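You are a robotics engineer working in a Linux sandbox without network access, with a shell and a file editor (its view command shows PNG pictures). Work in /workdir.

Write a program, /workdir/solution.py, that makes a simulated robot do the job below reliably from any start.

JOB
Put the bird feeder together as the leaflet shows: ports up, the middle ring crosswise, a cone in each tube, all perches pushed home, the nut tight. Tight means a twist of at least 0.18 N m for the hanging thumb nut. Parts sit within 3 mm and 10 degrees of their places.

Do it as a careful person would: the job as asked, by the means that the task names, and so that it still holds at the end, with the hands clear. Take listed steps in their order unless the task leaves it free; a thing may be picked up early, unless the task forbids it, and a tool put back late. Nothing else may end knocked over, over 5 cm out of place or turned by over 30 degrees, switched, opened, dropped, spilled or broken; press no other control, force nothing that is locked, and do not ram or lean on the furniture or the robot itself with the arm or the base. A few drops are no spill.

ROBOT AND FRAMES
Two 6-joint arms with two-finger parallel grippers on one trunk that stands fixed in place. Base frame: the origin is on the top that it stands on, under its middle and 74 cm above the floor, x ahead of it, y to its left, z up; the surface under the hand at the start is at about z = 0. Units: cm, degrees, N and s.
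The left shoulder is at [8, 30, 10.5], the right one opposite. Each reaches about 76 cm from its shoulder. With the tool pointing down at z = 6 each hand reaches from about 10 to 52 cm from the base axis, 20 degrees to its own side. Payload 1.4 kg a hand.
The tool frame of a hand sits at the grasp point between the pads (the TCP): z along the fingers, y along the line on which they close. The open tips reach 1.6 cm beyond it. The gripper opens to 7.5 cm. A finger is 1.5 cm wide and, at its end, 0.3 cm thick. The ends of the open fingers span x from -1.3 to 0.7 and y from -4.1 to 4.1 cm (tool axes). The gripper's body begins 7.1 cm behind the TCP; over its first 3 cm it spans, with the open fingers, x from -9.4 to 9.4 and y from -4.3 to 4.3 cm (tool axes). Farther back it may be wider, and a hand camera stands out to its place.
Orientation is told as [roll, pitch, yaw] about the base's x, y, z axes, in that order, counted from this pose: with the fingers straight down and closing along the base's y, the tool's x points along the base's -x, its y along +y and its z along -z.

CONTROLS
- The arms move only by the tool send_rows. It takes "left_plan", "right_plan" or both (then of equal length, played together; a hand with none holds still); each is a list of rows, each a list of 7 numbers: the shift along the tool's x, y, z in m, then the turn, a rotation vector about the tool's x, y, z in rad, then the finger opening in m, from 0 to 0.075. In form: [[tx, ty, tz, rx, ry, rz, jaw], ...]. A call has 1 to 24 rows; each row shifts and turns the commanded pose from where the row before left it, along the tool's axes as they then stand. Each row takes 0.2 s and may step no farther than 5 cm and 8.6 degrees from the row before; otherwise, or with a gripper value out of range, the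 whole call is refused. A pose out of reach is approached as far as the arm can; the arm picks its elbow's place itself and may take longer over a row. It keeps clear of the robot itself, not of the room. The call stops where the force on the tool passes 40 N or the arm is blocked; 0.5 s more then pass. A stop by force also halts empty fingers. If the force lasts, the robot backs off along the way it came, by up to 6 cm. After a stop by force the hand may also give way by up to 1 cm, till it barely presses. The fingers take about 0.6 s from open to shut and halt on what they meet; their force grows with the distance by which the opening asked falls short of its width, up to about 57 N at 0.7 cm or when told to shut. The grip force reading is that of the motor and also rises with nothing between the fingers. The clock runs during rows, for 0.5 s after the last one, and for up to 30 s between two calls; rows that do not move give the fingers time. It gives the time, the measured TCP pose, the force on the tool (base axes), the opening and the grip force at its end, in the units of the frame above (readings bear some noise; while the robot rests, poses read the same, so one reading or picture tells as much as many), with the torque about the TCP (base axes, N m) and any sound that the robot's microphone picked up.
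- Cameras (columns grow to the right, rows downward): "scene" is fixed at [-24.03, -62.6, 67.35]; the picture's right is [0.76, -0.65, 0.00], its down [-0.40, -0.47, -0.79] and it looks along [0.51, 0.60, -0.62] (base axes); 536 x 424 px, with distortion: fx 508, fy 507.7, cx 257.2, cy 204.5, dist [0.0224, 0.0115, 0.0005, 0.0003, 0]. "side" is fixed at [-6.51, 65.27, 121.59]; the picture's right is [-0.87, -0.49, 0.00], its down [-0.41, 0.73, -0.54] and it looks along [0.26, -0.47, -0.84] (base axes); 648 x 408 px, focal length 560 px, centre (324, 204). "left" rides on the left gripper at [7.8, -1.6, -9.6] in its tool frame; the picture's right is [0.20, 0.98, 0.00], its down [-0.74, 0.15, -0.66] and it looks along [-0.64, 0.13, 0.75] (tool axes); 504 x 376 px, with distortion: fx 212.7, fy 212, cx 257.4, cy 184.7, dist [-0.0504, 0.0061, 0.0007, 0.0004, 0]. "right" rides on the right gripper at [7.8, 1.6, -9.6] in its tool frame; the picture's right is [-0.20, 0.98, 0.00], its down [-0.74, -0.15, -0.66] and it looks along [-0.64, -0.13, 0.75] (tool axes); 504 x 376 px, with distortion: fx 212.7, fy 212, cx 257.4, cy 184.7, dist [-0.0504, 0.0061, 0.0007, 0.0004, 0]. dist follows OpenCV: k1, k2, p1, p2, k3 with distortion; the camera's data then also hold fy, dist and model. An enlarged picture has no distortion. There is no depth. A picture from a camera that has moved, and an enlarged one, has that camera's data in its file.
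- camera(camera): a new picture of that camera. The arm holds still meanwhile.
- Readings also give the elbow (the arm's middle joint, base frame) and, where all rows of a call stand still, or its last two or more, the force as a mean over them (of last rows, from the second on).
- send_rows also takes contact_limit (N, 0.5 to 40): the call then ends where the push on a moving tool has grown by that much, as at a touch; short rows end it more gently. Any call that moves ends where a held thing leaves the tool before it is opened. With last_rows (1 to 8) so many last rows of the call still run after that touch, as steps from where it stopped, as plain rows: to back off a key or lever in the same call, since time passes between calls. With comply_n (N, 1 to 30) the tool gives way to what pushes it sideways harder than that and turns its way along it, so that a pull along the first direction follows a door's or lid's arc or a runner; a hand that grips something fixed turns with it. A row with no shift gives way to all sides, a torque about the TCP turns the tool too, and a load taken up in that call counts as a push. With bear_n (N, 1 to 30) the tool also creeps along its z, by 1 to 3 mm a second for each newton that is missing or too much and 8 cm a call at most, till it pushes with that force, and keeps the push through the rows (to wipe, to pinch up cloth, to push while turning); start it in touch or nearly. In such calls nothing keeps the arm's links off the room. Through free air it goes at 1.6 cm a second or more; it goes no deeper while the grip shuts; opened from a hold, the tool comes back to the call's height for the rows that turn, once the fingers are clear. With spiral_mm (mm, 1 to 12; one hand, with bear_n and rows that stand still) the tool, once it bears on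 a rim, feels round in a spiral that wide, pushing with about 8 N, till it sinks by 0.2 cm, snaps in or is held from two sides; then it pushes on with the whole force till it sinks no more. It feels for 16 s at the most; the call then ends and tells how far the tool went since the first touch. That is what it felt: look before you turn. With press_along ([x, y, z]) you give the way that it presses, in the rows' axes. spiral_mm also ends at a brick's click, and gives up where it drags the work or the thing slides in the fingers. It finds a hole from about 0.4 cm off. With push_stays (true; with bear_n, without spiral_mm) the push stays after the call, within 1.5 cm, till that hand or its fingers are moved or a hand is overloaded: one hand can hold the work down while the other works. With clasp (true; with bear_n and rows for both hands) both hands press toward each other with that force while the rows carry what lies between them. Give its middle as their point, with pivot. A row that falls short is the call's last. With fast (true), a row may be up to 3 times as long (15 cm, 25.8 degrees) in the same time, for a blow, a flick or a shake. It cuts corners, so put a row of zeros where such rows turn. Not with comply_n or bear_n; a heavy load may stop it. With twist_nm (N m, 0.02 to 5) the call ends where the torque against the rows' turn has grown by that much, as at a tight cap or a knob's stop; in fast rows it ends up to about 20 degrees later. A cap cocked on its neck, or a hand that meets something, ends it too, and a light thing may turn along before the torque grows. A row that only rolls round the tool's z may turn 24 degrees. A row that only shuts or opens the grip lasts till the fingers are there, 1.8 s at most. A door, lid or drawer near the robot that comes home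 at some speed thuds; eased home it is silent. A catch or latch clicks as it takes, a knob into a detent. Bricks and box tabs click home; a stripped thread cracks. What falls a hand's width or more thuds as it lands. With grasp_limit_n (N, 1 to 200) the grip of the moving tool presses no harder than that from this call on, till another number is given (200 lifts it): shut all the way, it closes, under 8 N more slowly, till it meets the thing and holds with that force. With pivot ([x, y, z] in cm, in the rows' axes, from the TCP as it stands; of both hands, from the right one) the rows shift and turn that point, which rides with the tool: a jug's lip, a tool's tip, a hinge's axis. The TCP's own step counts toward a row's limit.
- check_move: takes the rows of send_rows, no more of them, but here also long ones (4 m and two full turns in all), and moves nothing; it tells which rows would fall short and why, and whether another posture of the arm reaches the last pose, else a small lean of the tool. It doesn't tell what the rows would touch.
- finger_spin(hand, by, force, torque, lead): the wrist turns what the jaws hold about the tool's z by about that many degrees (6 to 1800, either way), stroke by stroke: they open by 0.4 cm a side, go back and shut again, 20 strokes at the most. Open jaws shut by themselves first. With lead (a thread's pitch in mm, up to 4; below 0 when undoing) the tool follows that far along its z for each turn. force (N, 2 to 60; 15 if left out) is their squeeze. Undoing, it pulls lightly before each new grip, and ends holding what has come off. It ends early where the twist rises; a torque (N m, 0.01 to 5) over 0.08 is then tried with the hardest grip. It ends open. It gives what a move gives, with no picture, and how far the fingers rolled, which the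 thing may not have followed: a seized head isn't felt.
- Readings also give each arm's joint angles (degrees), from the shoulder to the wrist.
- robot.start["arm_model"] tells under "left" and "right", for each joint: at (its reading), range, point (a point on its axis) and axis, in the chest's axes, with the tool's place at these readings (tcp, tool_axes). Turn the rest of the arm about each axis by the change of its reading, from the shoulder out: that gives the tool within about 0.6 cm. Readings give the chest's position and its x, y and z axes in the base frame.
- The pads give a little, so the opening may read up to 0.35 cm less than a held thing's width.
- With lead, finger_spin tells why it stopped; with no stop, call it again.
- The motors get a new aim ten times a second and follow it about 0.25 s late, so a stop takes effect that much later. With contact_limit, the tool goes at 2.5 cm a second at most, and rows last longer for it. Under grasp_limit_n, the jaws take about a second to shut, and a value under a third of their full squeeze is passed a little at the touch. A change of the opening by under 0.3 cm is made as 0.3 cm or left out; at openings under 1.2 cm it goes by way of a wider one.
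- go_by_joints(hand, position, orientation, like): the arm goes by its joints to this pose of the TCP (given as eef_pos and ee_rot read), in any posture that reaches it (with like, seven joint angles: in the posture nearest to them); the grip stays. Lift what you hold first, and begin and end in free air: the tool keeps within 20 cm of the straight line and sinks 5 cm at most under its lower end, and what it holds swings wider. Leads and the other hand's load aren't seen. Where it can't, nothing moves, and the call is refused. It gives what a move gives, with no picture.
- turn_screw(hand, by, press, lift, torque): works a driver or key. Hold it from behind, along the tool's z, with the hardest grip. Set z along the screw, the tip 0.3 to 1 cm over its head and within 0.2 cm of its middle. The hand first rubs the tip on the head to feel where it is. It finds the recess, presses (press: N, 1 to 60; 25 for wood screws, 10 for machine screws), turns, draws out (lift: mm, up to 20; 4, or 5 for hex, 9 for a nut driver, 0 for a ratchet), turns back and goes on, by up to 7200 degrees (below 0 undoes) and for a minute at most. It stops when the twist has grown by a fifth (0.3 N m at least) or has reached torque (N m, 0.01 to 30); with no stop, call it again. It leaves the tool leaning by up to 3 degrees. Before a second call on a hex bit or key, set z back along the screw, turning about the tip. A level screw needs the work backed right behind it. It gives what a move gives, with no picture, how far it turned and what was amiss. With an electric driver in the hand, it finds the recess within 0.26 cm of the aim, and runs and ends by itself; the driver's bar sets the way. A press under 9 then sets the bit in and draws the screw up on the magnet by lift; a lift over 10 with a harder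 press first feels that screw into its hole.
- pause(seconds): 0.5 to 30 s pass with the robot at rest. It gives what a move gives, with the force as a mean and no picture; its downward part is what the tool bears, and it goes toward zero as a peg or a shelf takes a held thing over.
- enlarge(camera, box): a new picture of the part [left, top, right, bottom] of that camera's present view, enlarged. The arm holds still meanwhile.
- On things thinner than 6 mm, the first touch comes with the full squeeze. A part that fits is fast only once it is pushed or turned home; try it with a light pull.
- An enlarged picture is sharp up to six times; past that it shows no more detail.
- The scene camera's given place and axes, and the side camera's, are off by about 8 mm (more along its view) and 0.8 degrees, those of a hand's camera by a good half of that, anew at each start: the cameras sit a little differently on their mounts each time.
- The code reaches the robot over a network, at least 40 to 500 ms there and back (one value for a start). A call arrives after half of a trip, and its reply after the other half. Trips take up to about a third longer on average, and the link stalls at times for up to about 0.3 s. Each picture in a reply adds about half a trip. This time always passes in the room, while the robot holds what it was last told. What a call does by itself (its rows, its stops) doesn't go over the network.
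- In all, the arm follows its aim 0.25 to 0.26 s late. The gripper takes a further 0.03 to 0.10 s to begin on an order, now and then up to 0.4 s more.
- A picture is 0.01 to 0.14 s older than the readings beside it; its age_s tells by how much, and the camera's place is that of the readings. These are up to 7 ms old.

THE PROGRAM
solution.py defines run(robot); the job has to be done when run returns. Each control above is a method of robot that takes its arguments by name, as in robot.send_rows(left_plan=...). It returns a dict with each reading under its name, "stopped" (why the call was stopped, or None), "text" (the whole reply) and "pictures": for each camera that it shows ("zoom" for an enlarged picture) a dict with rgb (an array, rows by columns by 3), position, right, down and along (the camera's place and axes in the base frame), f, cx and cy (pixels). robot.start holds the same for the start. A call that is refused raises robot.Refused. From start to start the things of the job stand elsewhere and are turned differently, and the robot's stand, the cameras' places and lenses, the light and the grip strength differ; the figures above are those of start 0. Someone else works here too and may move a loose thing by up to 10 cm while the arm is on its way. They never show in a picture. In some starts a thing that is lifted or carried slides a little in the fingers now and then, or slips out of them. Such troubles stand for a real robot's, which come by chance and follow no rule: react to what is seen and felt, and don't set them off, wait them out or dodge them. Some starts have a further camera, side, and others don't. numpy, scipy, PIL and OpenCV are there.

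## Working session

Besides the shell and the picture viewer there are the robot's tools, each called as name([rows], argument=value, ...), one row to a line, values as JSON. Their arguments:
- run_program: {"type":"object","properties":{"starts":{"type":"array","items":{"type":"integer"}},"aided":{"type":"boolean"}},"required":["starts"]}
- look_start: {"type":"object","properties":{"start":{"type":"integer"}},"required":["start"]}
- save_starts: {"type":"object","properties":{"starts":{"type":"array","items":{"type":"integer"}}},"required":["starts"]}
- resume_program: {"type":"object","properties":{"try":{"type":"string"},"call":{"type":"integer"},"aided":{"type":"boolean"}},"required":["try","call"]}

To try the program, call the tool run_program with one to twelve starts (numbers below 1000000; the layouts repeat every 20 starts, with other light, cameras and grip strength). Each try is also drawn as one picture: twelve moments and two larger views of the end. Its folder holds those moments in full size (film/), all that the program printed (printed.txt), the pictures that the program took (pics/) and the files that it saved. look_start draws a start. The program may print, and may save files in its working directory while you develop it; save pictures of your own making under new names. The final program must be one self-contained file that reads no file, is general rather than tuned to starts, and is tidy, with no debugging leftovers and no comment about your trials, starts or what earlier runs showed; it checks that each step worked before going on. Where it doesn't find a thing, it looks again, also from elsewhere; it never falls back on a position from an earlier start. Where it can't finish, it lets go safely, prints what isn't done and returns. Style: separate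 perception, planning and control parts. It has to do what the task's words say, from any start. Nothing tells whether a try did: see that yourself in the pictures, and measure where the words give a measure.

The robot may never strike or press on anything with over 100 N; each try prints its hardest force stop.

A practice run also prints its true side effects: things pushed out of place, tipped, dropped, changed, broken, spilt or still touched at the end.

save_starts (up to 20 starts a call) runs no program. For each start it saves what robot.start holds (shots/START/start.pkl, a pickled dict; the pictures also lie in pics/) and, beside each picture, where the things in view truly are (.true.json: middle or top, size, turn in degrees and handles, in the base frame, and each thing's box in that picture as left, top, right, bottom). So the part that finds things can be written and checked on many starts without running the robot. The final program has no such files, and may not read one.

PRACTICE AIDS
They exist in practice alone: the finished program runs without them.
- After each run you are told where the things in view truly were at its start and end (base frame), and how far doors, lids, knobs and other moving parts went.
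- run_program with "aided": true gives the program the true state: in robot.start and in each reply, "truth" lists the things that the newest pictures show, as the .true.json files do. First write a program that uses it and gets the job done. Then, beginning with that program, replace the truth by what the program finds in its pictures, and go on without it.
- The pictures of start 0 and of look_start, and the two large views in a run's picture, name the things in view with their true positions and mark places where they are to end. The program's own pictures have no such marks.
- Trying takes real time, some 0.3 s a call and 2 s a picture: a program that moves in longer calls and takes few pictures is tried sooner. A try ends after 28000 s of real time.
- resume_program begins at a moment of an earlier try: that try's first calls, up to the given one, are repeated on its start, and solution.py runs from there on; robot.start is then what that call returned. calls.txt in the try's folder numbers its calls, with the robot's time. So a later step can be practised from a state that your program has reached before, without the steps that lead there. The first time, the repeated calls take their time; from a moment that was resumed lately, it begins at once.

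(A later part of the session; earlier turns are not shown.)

```bash
cd /workdir; cat src/80_job.py
```

```text
# ======================================================================================
# The job
# ======================================================================================

ATTEMPTS = 8
MOST_STROKES = 45
TIGHT = 0.28                            # N m, well over what the nut needs
FLEX = 0.055                            # cm for each N by which two arms bend beyond their readings


class Assembly(Bench):
    """Builds the feeder in the order of the leaflet."""

    def __init__(self, robot):
        super().__init__(robot)
        self.over_rod = False           # whether a part has come near the rod since the last was seated
        self.skew = None                # how the two arms' reckonings differed when they last looked together

    def loose(self, *kinds):
        """The loose parts of the first of these kinds of which there are any."""
        for _ in range(3):
            for kind in kinds:
                parts = [part for part in self.scene.parts if part.kind is kind and not part.tumbled]
                if parts:
                    return parts
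            self.search()
        raise Trouble(f"no {kinds[0].name} to be found")

    def sight_socket(self, perch, ring, mouth, loose):
        """The socket's mouth as the perch's arm has to reckon it, and the perch's tip from there."""
        own = perch.carrier.look(np.r_[perch.points, [ring.middle]])
        other = ring.carrier.look(np.r_[perch.points, ring.surroundings(0)])
        seen_perch, seen_ring, self.skew = relate(perch, ring, own, other, None if loose else self.skew, loose)
        if seen_perch.support < 0.9 * PERCH.proof or seen_ring.support < RING.proof:
            raise Trouble("a perch and its ring aren't to be seen together")
        if loose:
            perch.place = seen_perch.pose
        e = inverse(seen_ring.pose @ mouth) @ seen_perch.pose; print("   rel", e[:3, 3], np.degrees(e[:2, 2]))  # DEV
        return seen_ring.pose @ mouth, (inverse(seen_ring.pose @ mouth) @ seen_perch.pose)[:3, 3]

    def press(self, perch, socket, stages):
        """Presses the perch into the socket with one (force, depth) after the other."""
        pusher, holder = perch.carrier, perch.carrier.partner
        for force, depth in stages:
            tool = socket @ shift(-(depth + FLEX * force) * Z) @ inverse(perch.pose)
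            pusher.exert(-force * socket[:3, 2], socket[:3, 3])
            holder.exert(force * socket[:3, 2], socket[:3, 3])
            play({pusher: pusher.path_through([tool]), holder: [holder.q_goal]}, 1)

    def start_perch(self, perch, ring, mouth):
        """Gets the perch's tip into the socket, whose pose it returns.

        A perch that slides right in under a light push hasn't been taken by the fit, so it is started anew.
        """
        pusher, socket, slides = perch.carrier, ring.place @ mouth, 0
        for attempt in range(12):
            pusher.settle(socket @ shift((0.8 if attempt else 1.3) * Z) @ inverse(perch.pose))
            socket, tip = self.sight_socket(perch, ring, mouth, True)
            if norm(tip[:2]) < 0.3:
                pusher.settle(socket @ shift(0.3 * Z) @ inverse(perch.pose), 0.1)
                self.press(perch, socket, [(0, 0.3), (4, 0.5)])
                _, tip = self.sight_socket(perch, ring, mouth, False)
                if tip[2] < -0.95 and slides < 2:
                    slides += 1
                    self.press(perch, socket, [(0, 0), (0, -1), (0, -2)])
                    pusher.line(socket @ shift(PERCH_CLEAR * Z) @ inverse(perch.pose))
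                elif norm(tip[:2]) < 0.18 and tip[2] < -0.16:
                    return socket
                else:
                    self.press(perch, socket, [(0, 0)])
        raise Trouble("a perch didn't find its socket")

    def measure_perch(self, ring, side):
        """How deep the perch is in its socket, as the free hand sees it; 0 if it isn't there."""
        arm, socket = ring.carrier.partner, ring.place @ socket_pose(side, 0)
        marks, eyes, depth = transform(socket, np.outer((0.5, 3, 5.5), Z)), [], 0
        blinds = [(RING.shape, ring.place), *hand_shapes(ring.carrier.place, ring.carrier.width)]

        def liking(eye):
            return 1 - 1.5 * abs(unit(eye - marks[2]) @ socket[:3, 2]) - any(norm(eye - used) < 8 for used in eyes)

        while len(eyes) < 2 and depth < PERCH_HOME:
            self.go(arm, lookout(Space(arm, self.scene), marks, (19, 27), liking, blinds), polite=False)
            view = arm.look(np.r_[ring.surroundings(0.5), [transform(socket, 7 * Z)]])
            depth = max(depth, perch_depth(ring, side, view))
            eyes.append(view.eye)
        return depth

    def push_in(self, perch, socket, most):
        """Pushes a started perch in with up to that force and lets go of it. Returns where the hand did so."""
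        pusher = perch.carrier
        most = min(most, *(arm.strength(socket[:3, 2], socket[:3, 3]) for arm in self.arms))
        print("   most", round(most, 1))  # DEV
        with suppress(Trouble):
            self.press(perch, socket, [(0.35 * most, 0.7), (0.6 * most, 1.1), (0.8 * most, 1.4), (most, 1.5),
                                       (0.5 * most, 1.5), (3, 1.5)])
        pusher.set_jaw(opening_for(PERCH))
        self.press(perch, socket, [(0, 1.5)])
        tool = pusher.goal
        self.let_go(perch, shift(-3 * tool[:3, 2]))
        return tool

    def push_home(self, perch, ring, side, socket):
        """Pushes a started perch in, and again harder while it is seen to stand out too far."""
        pusher, before = perch.carrier, ring.kind
        tool = self.push_in(perch, socket, PERCH_PUSH)
        self.scene.lose(perch)
        ring.kind = RINGS[RINGS.index(before) + 1]
        for most in (31, 35, 35, None):
            depth = self.measure_perch(ring, side)
            if not depth:
                ring.kind = before
                raise Trouble("a perch isn't in its socket")
            if depth >= PERCH_HOME:
                return
            if most:
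                self.go(pusher, pusher.chain.reach(tool @ shift(-3 * Z)), polite=False)
                pusher.set_jaw(opening_for(PERCH))
                pusher.settle(tool)
                self.grasp(pusher, perch)
                tool = self.push_in(perch, socket, most)
        print(f"Not done: a perch stands {10 * (SOCKET_DEPTH - depth):.0f} mm short of home.")

    def fit_perch(self, ring):
        """Fetches a perch with the other hand and pushes it home in a held ring."""
        holder, pusher = ring.carrier, ring.carrier.partner
        side = 180 if ring.kind is RING else 0
        perch = self.fetch([part for part in self.scene.parts if part.kind is PERCH], [pusher])
        if perch.pose[0, 2] > 0:
            about = shift(PERCH_LENGTH * Z) @ turn(X, 180)
            perch.pose, perch.origin = perch.pose @ about, perch.origin @ about
        holder.set_jaw(0, grasp_limit_n=200)
        place, mouth = meeting(self.scene, ring, perch, side)
        self.go(holder, holder.chain.reach(place @ inverse(ring.pose)))
        self.see_held(ring)
        self.go(pusher, pusher.chain.reach(ring.place @ mouth @ shift(3 * Z) @ inverse(perch.pose)), polite=False)
        with pusher.backing_out():
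            socket = self.start_perch(perch, ring, mouth)
        self.push_home(perch, ring, side, socket)

    def ready_ring(self):
        """A ring with both its perches."""
        if self.loose(*RINGS[::-1])[0].kind is not FULL_RING:
            self.loose(PERCH)
            ring = self.fetch(self.loose(*RINGS[::-1]), self.arms)
            while ring.kind is not FULL_RING:
                self.fit_perch(ring)

    def take_for_rod(self, kind, seat):
        """Gets such a part into a hand in a way that suits the rod; returns it and its yaw there."""
        for least in (0.28, 0, 0, 0):
            parts = self.loose(kind)
            if kind is NUT:
                self.inspect_nut(parts[0])
            if kind is FULL_RING and parts[0].carrier is None:
                if not self.inspect_ring(parts[0]) or parts[0].kind is not kind or parts[0].tumbled:
                    raise Trouble("a ring doesn't stand there with both its perches")
            ways = threading_ways(self.scene, kind, self.scene.base.place @ seat)
            print("   ways", len(ways), round(ways[0][0], 2), ways[0][1].name, round(ways[0][3]))  # DEV
            if parts[0].carrier is None:
                ease, arm, part, part.pose, grasp, yaw = handiest(self.scene, parts, ways)
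                if ease > least or ease > CHANCE.uniform(0.5, 1.2) * from_above(self.scene, parts, self.arms)[0]:
                    self.take(arm, part, part.pose @ grasp)
                    return part, yaw
                parts = [self.fetch(parts, self.arms)]
            places = (staging_place(self.scene, parts[0], arm, grasp) for _, arm, grasp, _ in ways[::8])
            place = next((place for place in places if place is not None), None)
            self.put(parts[0], spare_place(self.scene, parts[0]) if place is None else place)
        raise Trouble(f"no way to take the {kind.name} to the rod")

    def see_base(self, arm, angle=16):
        """Corrects the place of the base, which may have turned by up to that angle."""
        base = self.scene.base
        guess = find_stack(base, [arm.look(base.surroundings(2.5))], angle=angle)
        if guess.support < BASE.proof:
            raise Trouble("the base isn't where it was")
        base.pose = shift(guess.pose[:3, 3] * (1, 1, 0)) @ turn(Z, heading(guess.pose[:3, 0]))

    def take_places(self, arm, tools):
        """Brings a hand to the first of its poses at the rod, and the other where it sees the rod from the side."""
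        foot, postures = self.scene.base.place[:3, 3], [arm.chain.reach(tool) for tool in tools]
        self.make_way(arm, postures)
        self.go(arm, postures[0])

        def liking(eye):
            return (0.4 + 0.6 * abs(unit((eye - foot) * (1, 1, 0)) @ tools[0][:3, 1]) ** 2
                    - abs(eye[2] - ROD_TOP + 4) / 60 - max(0, 20 - norm((eye - foot)[:2])) / 15)

        marks = foot + np.r_[np.linspace(0 * Z, (ROD_TOP + 3) * Z, 12), ROD_TOP * Z + lattice(X, Y, 1.5, 1.5)]
        self.go(arm.partner, lookout(Space(arm.partner, self.scene, partner=postures), marks, (20, 32), liking), False)
        self.see_base(arm.partner)

    def sight_rod(self, part, height, skew=None):
        """The base's foot, by the rod at that height, as the arm that holds the part has to reckon it."""
        arm, base = part.carrier, self.scene.base
        points = np.r_[part.surroundings(0.3), transform(base.place, np.outer((height, max(height - 5, 0)), Z))]
        own, other = arm.look(points), arm.partner.look(points)
        seen_part, seen_base, self.skew = relate(part, base, own, other, skew, height=height)
        if seen_part.support < 0.7 * part.kind.proof or seen_base.support < BASE.proof:
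            raise Trouble(f"the {part.kind.name} and the rod aren't to be seen together")
        part.place = seen_part.pose
        foot = transform(seen_base.pose, height * Z) - height * Z
        print("   rel", part.place[:3, 3] - foot, np.degrees(part.place[:2, 2]))  # DEV
        return foot

    def thread(self, part, yaw):
        """Gets the held part onto the rod's tip. Returns the base's foot as its arm reckons it."""
        arm, foot, entry = part.carrier, self.scene.base.place[:3, 3], ROD_TOP - part.kind.bore
        trial = NUT_START + 0.3 if part.kind is NUT else entry - 0.8    # from there it comes off freely
        for attempt in range(8):
            arm.settle(holding(part, foot + (ROD_TOP + (0.5 if attempt else 1.2)) * Z, yaw))
            foot = self.sight_rod(part, ROD_TOP)
            if attempt and norm((part.place[:3, 3] - foot)[:2]) < 0.3:
                arm.settle(holding(part, foot + (entry + 0.25) * Z, yaw), 0.1)
                arm.line(holding(part, foot + trial * Z, yaw), 2)
                if arm.lag[2] > 0.3:
                    arm.bear_down((2, 0), part.middle)
                rod, spot = self.sight_rod(part, ROD_TOP, self.skew), part.place[:3, 3]
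                if norm((spot - rod)[:2]) < 0.6 and spot[2] < entry + min(foot[2] - 0.3, rod[2] - 0.2):
                    return foot
        raise Trouble(f"the {part.kind.name} didn't go over the rod")

    def feel_down(self, part, foot, heights, yaw):
        """Lowers a part from height to height; tells whether it went freely all the way."""
        for height in heights:
            part.carrier.line(holding(part, foot + height * Z, yaw), 5)
            if part.carrier.lag[2] > 0.55:
                print("   jam", height, part.carrier.lag)  # DEV
                return False
        return True

    def lower(self, part, foot, height, yaw, firmness=1.0):
        """Brings a threaded part down over the rod's shoulder to its seat at that height."""
        start = part.place[2, 3] - foot[2]
        heights = np.arange(min(ROD_SHOULDER + 0.9, start), max(ROD_SHOULDER - 2.2, height + 0.8), -0.7)
        for twist in (0, 6, -6, 12, -12):
            if self.feel_down(part, foot, heights, yaw + twist):
                break
        else:
            raise Trouble(f"the {part.kind.name} sticks on the rod")
        if part.kind is TUBE:
            self.seat_tube(part, foot, height, yaw + twist)
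        else:
            self.set_down(part, foot + height * Z, yaw + twist, firmness * part.kind.press, start - height)

    def set_down(self, part, spot, yaw, force, highest):
        """Brings a part the last of its way, from that high at most, and presses it on its seat."""
        arm = part.carrier
        for rise, speed in ((1.1, 6), (0.7, 3), (0.3, 2)):
            arm.line(holding(part, spot + min(rise, highest) * Z, yaw), speed)
        arm.exert(-min(force, 3) * Z, part.middle)
        arm.line(holding(part, spot + min(0.1, highest) * Z, yaw), 2)
        arm.bear_down((0.6 * force, force, 0.4 * force, 0) if force > 3 else (0,), part.middle)

    def seat_tube(self, tube, foot, height, yaw):
        """The rod doesn't guide a tube, so it is aimed at the ring's recess, and anew if it lands on the rim."""
        for _ in range(10):
            tube.carrier.line(holding(tube, foot + (height + 1.1) * Z, yaw), 6)
            foot = self.sight_rod(tube, height)
            if norm((tube.place[:3, 3] - foot)[:2]) < 0.4:
                self.set_down(tube, foot + height * Z, yaw, TUBE.press, 1.1)
                seat = self.sight_rod(tube, height, self.skew) + height * Z
                miss = tube.place[:3, 3] - seat
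                print("   landed", miss, round(norm(miss[:2]) + max(0, miss[2] - 0.35), 2))  # DEV
                if norm(miss[:2]) + max(0, miss[2] - 0.35) < 0.38:
                    return
        raise Trouble("the tube doesn't go into its ring")

    def stroke(self, arm, spot, degrees, force):
        """Bears down on the gripped nut, so that the base stays put, and turns it; tells if it got tight."""
        arm.bear_down((0.4 * force, force), spot + Z)
        tight = arm.swing(spot, degrees, 25, twist_nm=TIGHT)
        print("   stroke", DEV.calls, tight, arm.lag, arm.force, arm.torque, [(t["centre"], t["yaw"], t["tilt"]) for t in DEV.true("base")])  # DEV
        arm.bear_down((0.4 * force, 0), spot + Z)
        return tight

    def leave(self, part):
        """Lets go of a part on the rod, where it has yet to be seen."""
        self.scene.lose(part)
        self.scene.unchecked = Part(part.kind, inverse(self.scene.base.place) @ part.place)
        self.let_go(part, shift(-min(part.kind.width / 2 + 3.3, 6) * part.carrier.place[:3, 2]))

    def bring(self, kind, seat):
        """Fetches such a part and leaves it on the rod."""
        if self.scene.lost - self.unfound:
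            self.search()
        if kind is FULL_RING:
            self.ready_ring()
        part, yaw = self.take_for_rod(kind, seat)
        arm, foot, height = part.carrier, self.scene.base.place[:3, 3], seat[2, 3]
        heights = np.linspace(ROD_TOP + 2.5, height, 5)
        yaws = stroke_range(self.scene, arm, inverse(part.pose), heights) if kind is NUT else [yaw]
        self.take_places(arm, [holding(part, foot + z * Z, yaws[0]) for z in heights]
                         + [holding(part, foot + height * Z, yaw) for yaw in yaws[::-6]])
        self.over_rod = True
        self.see_held(part)
        print("   palm", palm_gap(part).round(2))  # DEV
        with arm.backing_out():
            foot = self.thread(part, yaws[0])
            if height < PALM_LEVEL and palm_gap(part) < 0.6:
                raise Trouble(f"the {kind.name} sits too deep in the hand")
            if kind is not NUT:
                self.lower(part, foot, height, yaw)
        if kind is NUT:
            arm.line(holding(part, foot + height * Z, yaws[0]), 2)
            self.stroke(arm, foot + height * Z, 0.7 * (yaws[-1] - yaws[0]), 7)
        self.leave(part)

    def reseat(self, kind, seat, place, firmness):
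        """Takes hold of a part that is on the rod but off its seat, and presses it there."""
        arm, pose, tool, yaw = righting_way(self.scene, kind, self.scene.base.place @ seat, place)
        part = Part(kind, pose)
        self.take_places(arm, [tool @ shift(-5 * Z), tool])
        with arm.backing_out():
            arm.settle(tool)
            self.grasp(arm, part)
        self.scene.parts.append(part)
        self.see_held(part)
        self.lower(part, self.sight_rod(part, seat[2, 3]), seat[2, 3], yaw, firmness)
        self.leave(part)

    def see_threaded(self, kind, seat):
        """The pose of such a part on the rod, or None. Unless it is plainly seated, more views are taken."""
        base = self.scene.base
        part = Part(kind, base.place @ seat)
        marks = np.r_[part.middle + lattice(X, Y, kind.radius, kind.radius), [part.middle + 4 * Z, base.middle]]
        for count in (1, 2):
            views = [view for arm in self.arms for view in self.views_of(
                arm, marks, (17, 32), lambda eye: 1 - abs(unit(eye - part.middle)[2] - 0.3) / 3, count)]
            if not views:
                raise Trouble("the rod can't be seen")
            guess = find_threaded(part, base, views)
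            place = guess.pose if guess.support > max(kind.proof, 0.39) and tint(kind, guess.pose, views) > 0.25 else None
            if place is not None and is_seated(kind, inverse(part.place) @ place):
                break
        self.scene.unchecked = None if place is None else Part(kind, inverse(base.place) @ place)
        return place

    def mount(self, kind, height, angle):
        """Puts such a part on the rod, unless it is there already, and sees to it that it sits right."""
        base, seat = self.scene.base, shift(height * Z) @ turn(Z, angle)
        if not self.over_rod or not self.scene.lost[pieces_of(kind)[0]] or self.see_threaded(kind, seat) is None:
            self.bring(kind, seat)
        for firmness in (1.4, 1.8, 2.2):
            self.see_base(max(self.arms, key=lambda arm: norm(arm.place[:2, 3] - base.middle[:2])))
            place = self.see_threaded(kind, seat)
            print("   TRUE", [(t["name"][-5:], t["centre"], t["yaw"], t["tilt"]) for t in sorted(DEV.truth or [], key=lambda t: -t["centre"][2] - 99 * ("base" in t["name"])) if norm(t["centre"][:2] - base.middle[:2]) < 3][:3])  # DEV
            if place is None:
                break
            if is_seated(kind, inverse(base.place @ seat) @ place):
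                self.scene.pile(kind, seat, place[2, 3] - height)
                self.over_rod = False
                return
            self.reseat(kind, seat, place, firmness)
        raise Trouble(f"the {kind.name} isn't on its seat")

    def tighten(self):
        """Screws the nut down, stroke by stroke, till it is tight on the washer."""
        base = self.scene.base
        options = [(stroke_range(self.scene, arm, grasp_of(NUT, 0, tilt), (NUT_SEAT, NUT_START)), arm, tilt)
                   for arm in self.arms for tilt in (60, 52, 68)]
        yaws, arm, tilt = max(options, key=lambda option: len(option[0]))
        spot = transform(base.place, (NUT_SEAT + NUT_START) / 2 * Z)
        print("   strokes", arm.name, tilt, yaws[0], yaws[-1])  # DEV
        self.take_places(arm, [grasp_of(NUT, yaw, tilt, spot) for yaw in np.linspace(yaws[-1], yaws[0], 7)])
        stops, weight = 0, 16
        for _ in range(MOST_STROKES):
            views = [arm.look(spot + cube(2.5, 2.5))]
            arm.swing(spot, yaws[0] - heading(arm.goal[:3, 2]))
            nut, gap = find_screwed_nut(spot, base, views + [arm.look(spot + cube(2.5, 2.5))])
            if nut.support < NUT.proof:
                raise Trouble("the nut isn't to be seen on the rod")
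            spot, down = nut.pose[:3, 3], gap - self.scene.rise < 0.3
            arm.settle(grasp_of(NUT, yaws[0], tilt, spot), 0.12)
            arm.set_jaw(0, grasp_limit_n=40)
            stops = stops + 1 if self.stroke(arm, spot, yaws[-1] - yaws[0], weight if down else 7) else 0
            arm.set_jaw(opening_for(NUT))
            if _ % 5 == 4: DEV.check(self, "stroke%d" % _)  # DEV
            if down:
                before = heading(base.place[:3, 0])
                self.see_base(arm.partner, 90)
                if abs(wrapped(heading(base.place[:3, 0]) - before, 180)) > 12:     # it has turned along
                    weight = min(weight + 4, 26)
            if stops > 1:
                DEV.nut = arm, spot, yaws, tilt  # DEV
                arm.set_jaw(OPEN)
                if not down:
                    raise Trouble("the nut sticks above the washer")
                return
        raise Trouble("the nut doesn't get tight")

    def free_hands(self):
        """Sets down what the hands hold."""
        for arm in self.arms:
            part, arm.push = self.scene.held_by(arm), NO_PUSH
            if part is None or arm.width < 0.3 or arm.jaw:
                arm.set_jaw(max(arm.jaw, arm.width + 1.8))
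                self.scene.lose(part)
            elif norm((part.middle - self.scene.base.middle)[:2]) < 1.5 and part.place[2, 3] < ROD_TOP - 0.3:
                self.leave(part)
            else:
                part.reset_in_hand()
                self.put(part, spare_place(self.scene, part) if part.kind in RINGS else part.origin)
            arm.jaw = OPEN

    def persist(self, step, *arguments):
        """Does a step; after trouble it frees the hands, finds the base anew and does the step again."""
        for attempt in range(ATTEMPTS):
            try:
                if attempt and self.surveyed:
                    self.free_hands()
                    self.square_up()
                return step(*arguments)
            except Trouble as trouble:
                print("!!", DEV.calls, trouble)  # DEV
                DEV.check(self, "trouble")  # DEV
                last = trouble
        raise last

    def withdraw(self):
        """Frees both hands and takes them clear of the feeder."""
        for _ in range(3):
            with suppress(Trouble):
                self.free_hands()
        for arm in self.arms:
            with suppress(Trouble):
                self.go(arm, arm.home)


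def run(robot):
    job = Assembly(robot)
    steps = [("finding the parts", job.survey), ("finding the rod", job.square_up),
             *((f"mounting a {step[0].name}", job.mount, *step) for step in LEAFLET),
             ("tightening the nut", job.tighten)]
    try:
        while steps:
            job.persist(*steps[0][1:])
            del steps[0]
        print("The feeder is put together and its nut is tight.")
    except Trouble as trouble:
        print(f"Stopped, as {trouble}. Not done: {', '.join(step[0] for step in steps)}.")
    if job.scene:
        job.withdraw()
```

```bash
cd /workdir; cat src/70_work.py
```

```text
# ======================================================================================
# Control: looking round and handling things
# ======================================================================================

class Bench:
    """The two arms, what they know of the room, and the ways in which they keep that up to date."""

    def __init__(self, robot):
        self.robot = robot
        self.arms = left, right = Arm(robot, "left"), Arm(robot, "right")
        left.partner, right.partner = right, left
        self.fixed = {name: View(picture) for name, picture in robot.start["pictures"].items()
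                      if name in ("scene", "side")}
        self.watching = {}              # those of them that are aligned with the hands' reckoning
        self.scene = None
        self.surveyed = False
        self.unfound = Counter()        # the lost parts that have been searched for in vain
        DEV.arms = self.arms  # DEV

    def make_way(self, arm, postures):
        """Takes the other arm aside if it is near any of these postures."""
        other = arm.partner
        if any(q is None for q in postures):
            raise Trouble(f"no fitting posture for the {arm.name} arm")
        if min(arms_gap(arm, q, other.q) for q in postures) < 2.5:
            self.go(other, sidestep(Space(other, self.scene, partner=[arm.q, *postures])), polite=False)

    def go(self, arm, q, polite=True):
        """Takes the arm to a posture through free air."""
        if q is None:
            raise Trouble(f"no fitting posture for the {arm.name} arm")
        if polite:
            self.make_way(arm, [q])
        arm.anchor()
        space = Space(arm, self.scene)
        way = space.route(arm.q_goal, q, 2.5) or space.route(arm.q_goal, q, 1.2)
        if way is None:
            raise Trouble(f"no free way for the {arm.name} arm")
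        self.follow(arm, way)
        arm.trim()

    def follow(self, arm, way):
        """Goes through the waypoints, with an eye on the base where they lead near it."""
        rod = balls(transform(self.scene.base.place, np.linspace(0 * Z, ROD_TOP * Z, 8)), 0)
        for goal in way:
            start = arm.q_goal
            for end in np.linspace(start, goal, int(travel(start, goal) / 22) + 2)[1:]:
                hands = np.concatenate([Body(arm, mid).hand for mid in np.linspace(arm.q_goal, end, 3)])
                if gap_between(hands, rod) < (10 if arm.calibrated else 13) and travel(start, goal) > 1:
                    self.check_base()
                arm.sweep([end], rest=0)

    def check_base(self):
        """Makes sure that the base still stands where it did, if any camera can see it."""
        base = self.scene.base
        points = base.points[::40]
        bodies = {arm: Body(arm, arm.q, arm.width).all for arm in self.arms}
        hands = [blind for arm in self.arms for blind in hand_shapes(arm.place, arm.width)]
        options = []
        riding = {arm: arm.prospect(arm.place, arm.width) for arm in self.arms if arm.calibrated}
        for camera, view in {**self.watching, **riding}.items():
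            spheres = np.concatenate([body for arm, body in bodies.items() if arm is not camera]
                                     + [balls(part.points[::4], 0.6) for part in self.scene.parts if part.carrier])
            seen = unhidden(points, view, hands) & ~screened(points, view.eye, spheres)
            options.append((seen.mean() + 0.15 * (camera in self.arms), camera))
        share, camera = max(options, key=lambda option: option[0])
        if share > 0.5:
            pose = base_shift(base, camera.look() if camera in self.arms else self.look_from(camera, self.round_base()))
            if pose is not None:
                base.pose = pose
                raise Trouble("the base has been moved")
        else: DEV.notes.append(("shift", DEV.calls, "none", 0, 0, np.zeros(3)))  # DEV

    def look_from(self, name, points=None):
        """A picture of a fixed camera, enlarged to frame the points if there are any."""
        view = take_picture(self.robot, name, None if points is None else self.fixed[name].frame(points))
        view.pose = self.fixed[name].pose
        DEV.view(None, view, DEV.last)  # DEV
        return view

    def align_cameras(self):
        """Shifts the fixed cameras so that they show the base where it is reckoned to be."""
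        base, self.watching = self.scene.base, {}
        for name, camera in self.fixed.items():
            score, pose = match_base(base, self.look_from(name, self.round_base()), 8, 0.25)
            print("   align", name, round(score, 2), pose[:3, 3] - base.place[:3, 3])  # DEV
            if score > 0.25:
                camera.move(base.place @ inverse(pose))
                self.watching[name] = camera

    def round_base(self):
        """Points of the room within which the base may be moved."""
        return np.concatenate([self.scene.base.points[::40] + offset for offset in lattice(X, Y, 8, 8)])

    def look_round(self, postures):
        """Views from those of each arm's postures that it can get to."""
        views = []
        for arm, wanted in postures.items():
            for q in tour(arm.q, wanted) + [arm.home]:
                space = Space(arm, self.scene)
                way = space.route(arm.q_goal, q, 3.5) if space.clearance(q) > 1 else None
                if way:
                    self.follow(arm, way)
                    play({arm: []}, 1)
                    views.append(arm.look())
        return views

    def table_points(self, arm):
        """Points of the table on this arm's side of the base."""
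        points = TABLE[::12, ::12].reshape(-1, 3) + Z
        aside = (points[:, 1] - self.scene.base.place[1, 3]) * np.sign(arm.foot[1])
        return points[(aside > -8) & (aside < 52) & (points[:, 0] > 12) & (points[:, 0] < 52)
                      & (norm(points - arm.foot, axis=1) < 56)]

    def spot_base(self):
        """Roughly where the base stands. If need be the hands turn on the spot to look for it."""
        for angle in (0, 35, -70):
            for arm in self.arms:
                arm.swing(arm.goal[:3, 3], angle)
            views = [self.look_from(name) for name in self.fixed]
            for arm in self.arms:
                views.append(arm.look())
                arm.lens.free = views[-1].free
            if (dish := spot_dish(views)) is not None:
                return dish
        raise Trouble("the base is nowhere to be seen")

    def survey(self):
        """Looks all over the table, calibrates the arms by it, and finds what stands there."""
        scene = self.scene = self.scene or Scene(self.arms, Part(BASE, shift(self.spot_base())))
        dish = scene.base.place[:3, 3]
        self.align_cameras()
        front = max(arm.motors.forward(arm.home)[0, 3] for arm in self.arms) + 13
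        wall = (front, 0, 15) + lattice(Y, Z / 4, 70, 2)
        scene.fixtures = np.r_[wall, (35, 0, 3.5) + lattice(X / 3, Y, 70, 2),
                               dish + Shape(lathe([(7, 0), (7, ROD_TOP), (0, ROD_TOP)])).sample(600)]
        rod = dish + np.outer((10, 18, 25), Z)
        spaces = [Space(arm, scene) for arm in self.arms]
        views = self.look_round({space.arm: survey_postures(space, self.table_points(space.arm), 12)
                                 + survey_postures(space, rod, 3, (40, 65)) for space in spaces})
        self.check_base()
        pairs = match_views(views)
        for arm, calibration in zip(self.arms, calibrate_arms(self.arms, views, pairs)):
            arm.adopt(*calibration)
        self.reframe(np.eye(4), views)
        leaning = find_base(views, 2)
        scene.base.pose = shift(leaning[:3, 3] * (1, 1, 0))
        self.reframe(scene.base.pose @ turn(Z, heading(leaning[:3, 0])) @ inverse(leaning), views)
        board = find_leaflet(triangulate(views, pairs))
        scene.leaflet = wall if board is None else board
        self.take_stock(views)
        self.align_cameras()
        self.surveyed = True

    def reframe(self, change, views):
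        for arm in self.arms:
            arm.chain.move(change)
            for view in views:
                if view.hand == arm.name:
                    arm.locate(view)

    def take_stock(self, views):
        """Finds the trays, makes sure of the known parts, and seeks the others."""
        scene = self.scene
        scene.trays = max(find_trays(views), scene.trays, key=len)
        for part in scene.parts[1:]:
            guess = find_lying(part, best_views(views, part.middle, 5))
            part.pose = guess.pose
            if guess.support < part.kind.proof:
                scene.lose(part)
        for anyhow, kind in itertools.product((False, True), dict.fromkeys(KIT)):
            for guess in seek(kind, anyhow, views, scene) if scene.lost[kind] else ():
                scene.parts.append(identify(kind, guess.pose, views))
        change = np.eye(4) if self.surveyed else table_tilt(scene)
        self.reframe(change, views)
        for part in scene.parts:
            part.pose = scene.rested(part.kind, change @ part.pose)
        scene.note_fixtures()
        self.unfound = scene.lost
        print("   lost", [kind.name for kind in scene.lost.elements()])  # DEV

    def search(self):
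        """Looks all over the table again, and stands up any ring that has tumbled."""
        known = [part for part in self.scene.parts if not part.tumbled]
        for arm in self.arms:
            self.go(arm, arm.home)
        self.take_stock(self.look_round({arm: survey_postures(Space(arm, self.scene), self.table_points(arm), 12)
                                         for arm in self.arms}))
        for ring in [part for part in self.scene.parts if part.kind in RINGS and part not in known]:
            for turns_left in (3, 2, 1, 0):
                if self.inspect_ring(ring) and ring.tumbled and turns_left and from_above(self.scene, [ring], self.arms)[0]:
                    self.put(self.fetch([ring], self.arms), spare_place(self.scene, ring))
                else:
                    break

    def square_up(self):
        """Finds the base's place, and how its square rod is turned, from several sides."""
        base, whole, tops = self.scene.base, [], []
        for arm, aside in itertools.product(self.arms, (-20, 15)):
            marks = transform(base.place, np.outer((0, 12, ROD_TOP), Z))
            wanted = direction(heading(arm.foot - marks[0]) + aside)
            q = lookout(Space(arm, self.scene), marks, (24, 32),
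                        lambda eye: 1 - angle_between((eye - marks[0]) * (1, 1, 0), wanted) / 60)
            if q is not None:
                self.go(arm, q)
                self.check_base()
                whole.append(arm.look(base.surroundings(2)))
                tops.append(arm.look(transform(base.place, np.outer((14, 26), Z))))
        if len(whole) < 2:
            raise Trouble("the base can't be seen from two sides")
        guess = find_stack(base, whole, 3, 90)
        if guess.support < BASE.proof:
            base.pose = find_strayed_base(base, [arm.look() for arm in self.arms] + list(map(self.look_from, self.watching)))
            raise Trouble("the base isn't where it was")
        rods = [Guess(BASE.shape, guess.pose @ turn(Z, yaw), doubt(0.1, [0.3, 0.3, 8]))
                for yaw in range(-45, 45, 15) if base.kind is BASE]
        for rod in rods:
            fit([rod], tops, 0.12)
        print("   yaw", guess.pose[:3, 3], round(guess.support, 2), [(round(heading(g.pose[:3, 0])), round(float(g.support), 2)) for g in rods])  # DEV
        best = max(rods, key=lambda rod: rod.support, default=guess)
        base.pose = shift(guess.pose[:3, 3] * (1, 1, 0)) @ turn(Z, heading(best.pose[:3, 0]))

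    def views_of(self, arm, points, distances, liking, count=1):
        """Enlarged pictures of the points from up to so many different sides."""
        middle, views = points.mean(0), []

        def novelty(eye):
            return liking(eye) * (min([40] + [angle_between(eye - middle, view.eye - middle) for view in views]) / 40) ** 2

        for _ in range(count):
            q = lookout(Space(arm, self.scene), points, distances, novelty)
            if q is not None:
                self.go(arm, q)
                views.append(arm.look((points[:, None] + cube(2, 2)).reshape(-1, 3)))
        return views

    def views_over(self, points):
        """Close views from above of points on the table."""
        middle = points.mean(0)
        for arm in sorted(self.arms, key=lambda arm: norm(arm.foot - middle)):
            if views := self.views_of(arm, points, (17, 30), lambda eye: unit(eye - middle)[2], 2):
                return views
        raise Trouble("no hand can look at a part from above")

    def inspect_nut(self, nut):
        """Takes a close look at how the nut lies."""
        views = self.views_over(nut.middle + lattice(X, Y, 2, 2))
        guess = find_loose_nut(self.scene.under(nut.middle), views)
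        if guess.support < NUT.proof:
            self.scene.lose(nut)
            raise Trouble("the nut isn't where it was")
        nut.pose = guess.pose

    def inspect_ring(self, ring):
        """Takes a close look at how a ring lies and which perches it has; tells whether it is there."""
        views = self.views_over(transform(ring.place, np.linspace((-7, 0, 2), (7, 0, 2), 5)))
        guess = find_ring(self.scene.under(ring.middle), views)
        if guess.support < RING.proof + 0.05:
            self.scene.lose(ring)
            return False
        seen = identify(RING, guess.pose, views)
        ring.kind, ring.pose = seen.kind, self.scene.rested(seen.kind, seen.pose)
        return True

    def see_lying(self, arm, part):
        """Corrects the place of a part that lies before the arm's camera."""
        guess = find_lying(part, [arm.look(part.surroundings(1.8))])
        if guess.support < max(part.kind.proof, 0.42):
            self.scene.lose(part)
            raise Trouble(f"the {part.kind.name} isn't where it was")
        part.place = guess.pose

    def see_held(self, part):
        """Corrects the place of a part in the fingers."""
        guess = find_held(part, part.carrier.look(part.surroundings(0.8)))
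        if guess.support < part.kind.proof or not part.carrier.grips(part):
            raise Trouble(f"the {part.kind.name} doesn't sit in the fingers")
        part.place = guess.pose

    def grasp(self, arm, part):
        arm.set_jaw(0, grasp_limit_n=part.kind.squeeze)
        if part.kind is PERCH and arm.width > PERCH.width + 0.16:      # its fork is caught too
            print("   width", arm.width)  # DEV
            arm.set_jaw(opening_for(PERCH))
            arm.line(shift(0.2 * Z) @ arm.goal @ shift(0.2 * X))
            arm.set_jaw(0)
        if not arm.grips(part):
            print("   width", arm.width)  # DEV
            if arm.width < 0.3:
                self.scene.lose(part)
            arm.set_jaw(opening_for(part.kind))
            raise Trouble(f"the fingers missed the {part.kind.name}")
        part.origin, part.taken_by, part.carrier = part.place, arm.place, arm
        part.reset_in_hand()

    def take(self, arm, part, tool):
        """Picks a part up with the hand in that pose."""
        grasp = inverse(part.place) @ tool
        arm.set_jaw(viewing_opening(part.kind))
        self.make_way(arm, [arm.chain.reach(HOVER @ tool), arm.chain.reach(tool)])
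        self.go(arm, arm.chain.reach(HOVER @ tool))
        self.see_lying(arm, part)
        tool = part.place @ grasp
        arm.jaw = opening_for(part.kind)
        arm.line(HOVER @ tool, rest=1)
        with arm.backing_out():
            arm.settle(tool, 0.12)
            self.grasp(arm, part)
            arm.line(HOVER @ tool, rest=1)
        self.see_held(part)

    def fetch(self, parts, arms):
        """Takes the handiest of these parts from above."""
        ease, arm, part, tool = from_above(self.scene, parts, arms)
        if not ease:
            for part in parts:
                self.scene.lose(part)
            raise Trouble("no part that is needed next can be grasped")
        print("   fetch", arm.name, round(ease, 2))  # DEV
        self.take(arm, part, tool)
        return part

    def let_go(self, part, way_out):
        """Opens the fingers and takes the hand off by that shift."""
        arm = part.carrier
        part.pose, part.carrier = part.place, None
        arm.set_jaw(opening_for(part.kind))
        arm.line(way_out @ arm.goal)
        arm.jaw = OPEN

    def put(self, part, place):
        """Sets a held part down."""
        arm, tool = part.carrier, place @ inverse(part.pose)
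        self.make_way(arm, [arm.chain.reach(HOVER @ tool), arm.chain.reach(tool)])
        self.go(arm, arm.chain.reach(HOVER @ tool))
        with suppress(Trouble):
            self.see_held(part)
            if Space(arm, self.scene, without=[part]).comfort(shift(0.5 * Z) @ place @ inverse(part.pose)):
                tool = place @ inverse(part.pose)
        arm.touch_down(tool)
        self.let_go(part, HOVER)
        part.pose = place
```

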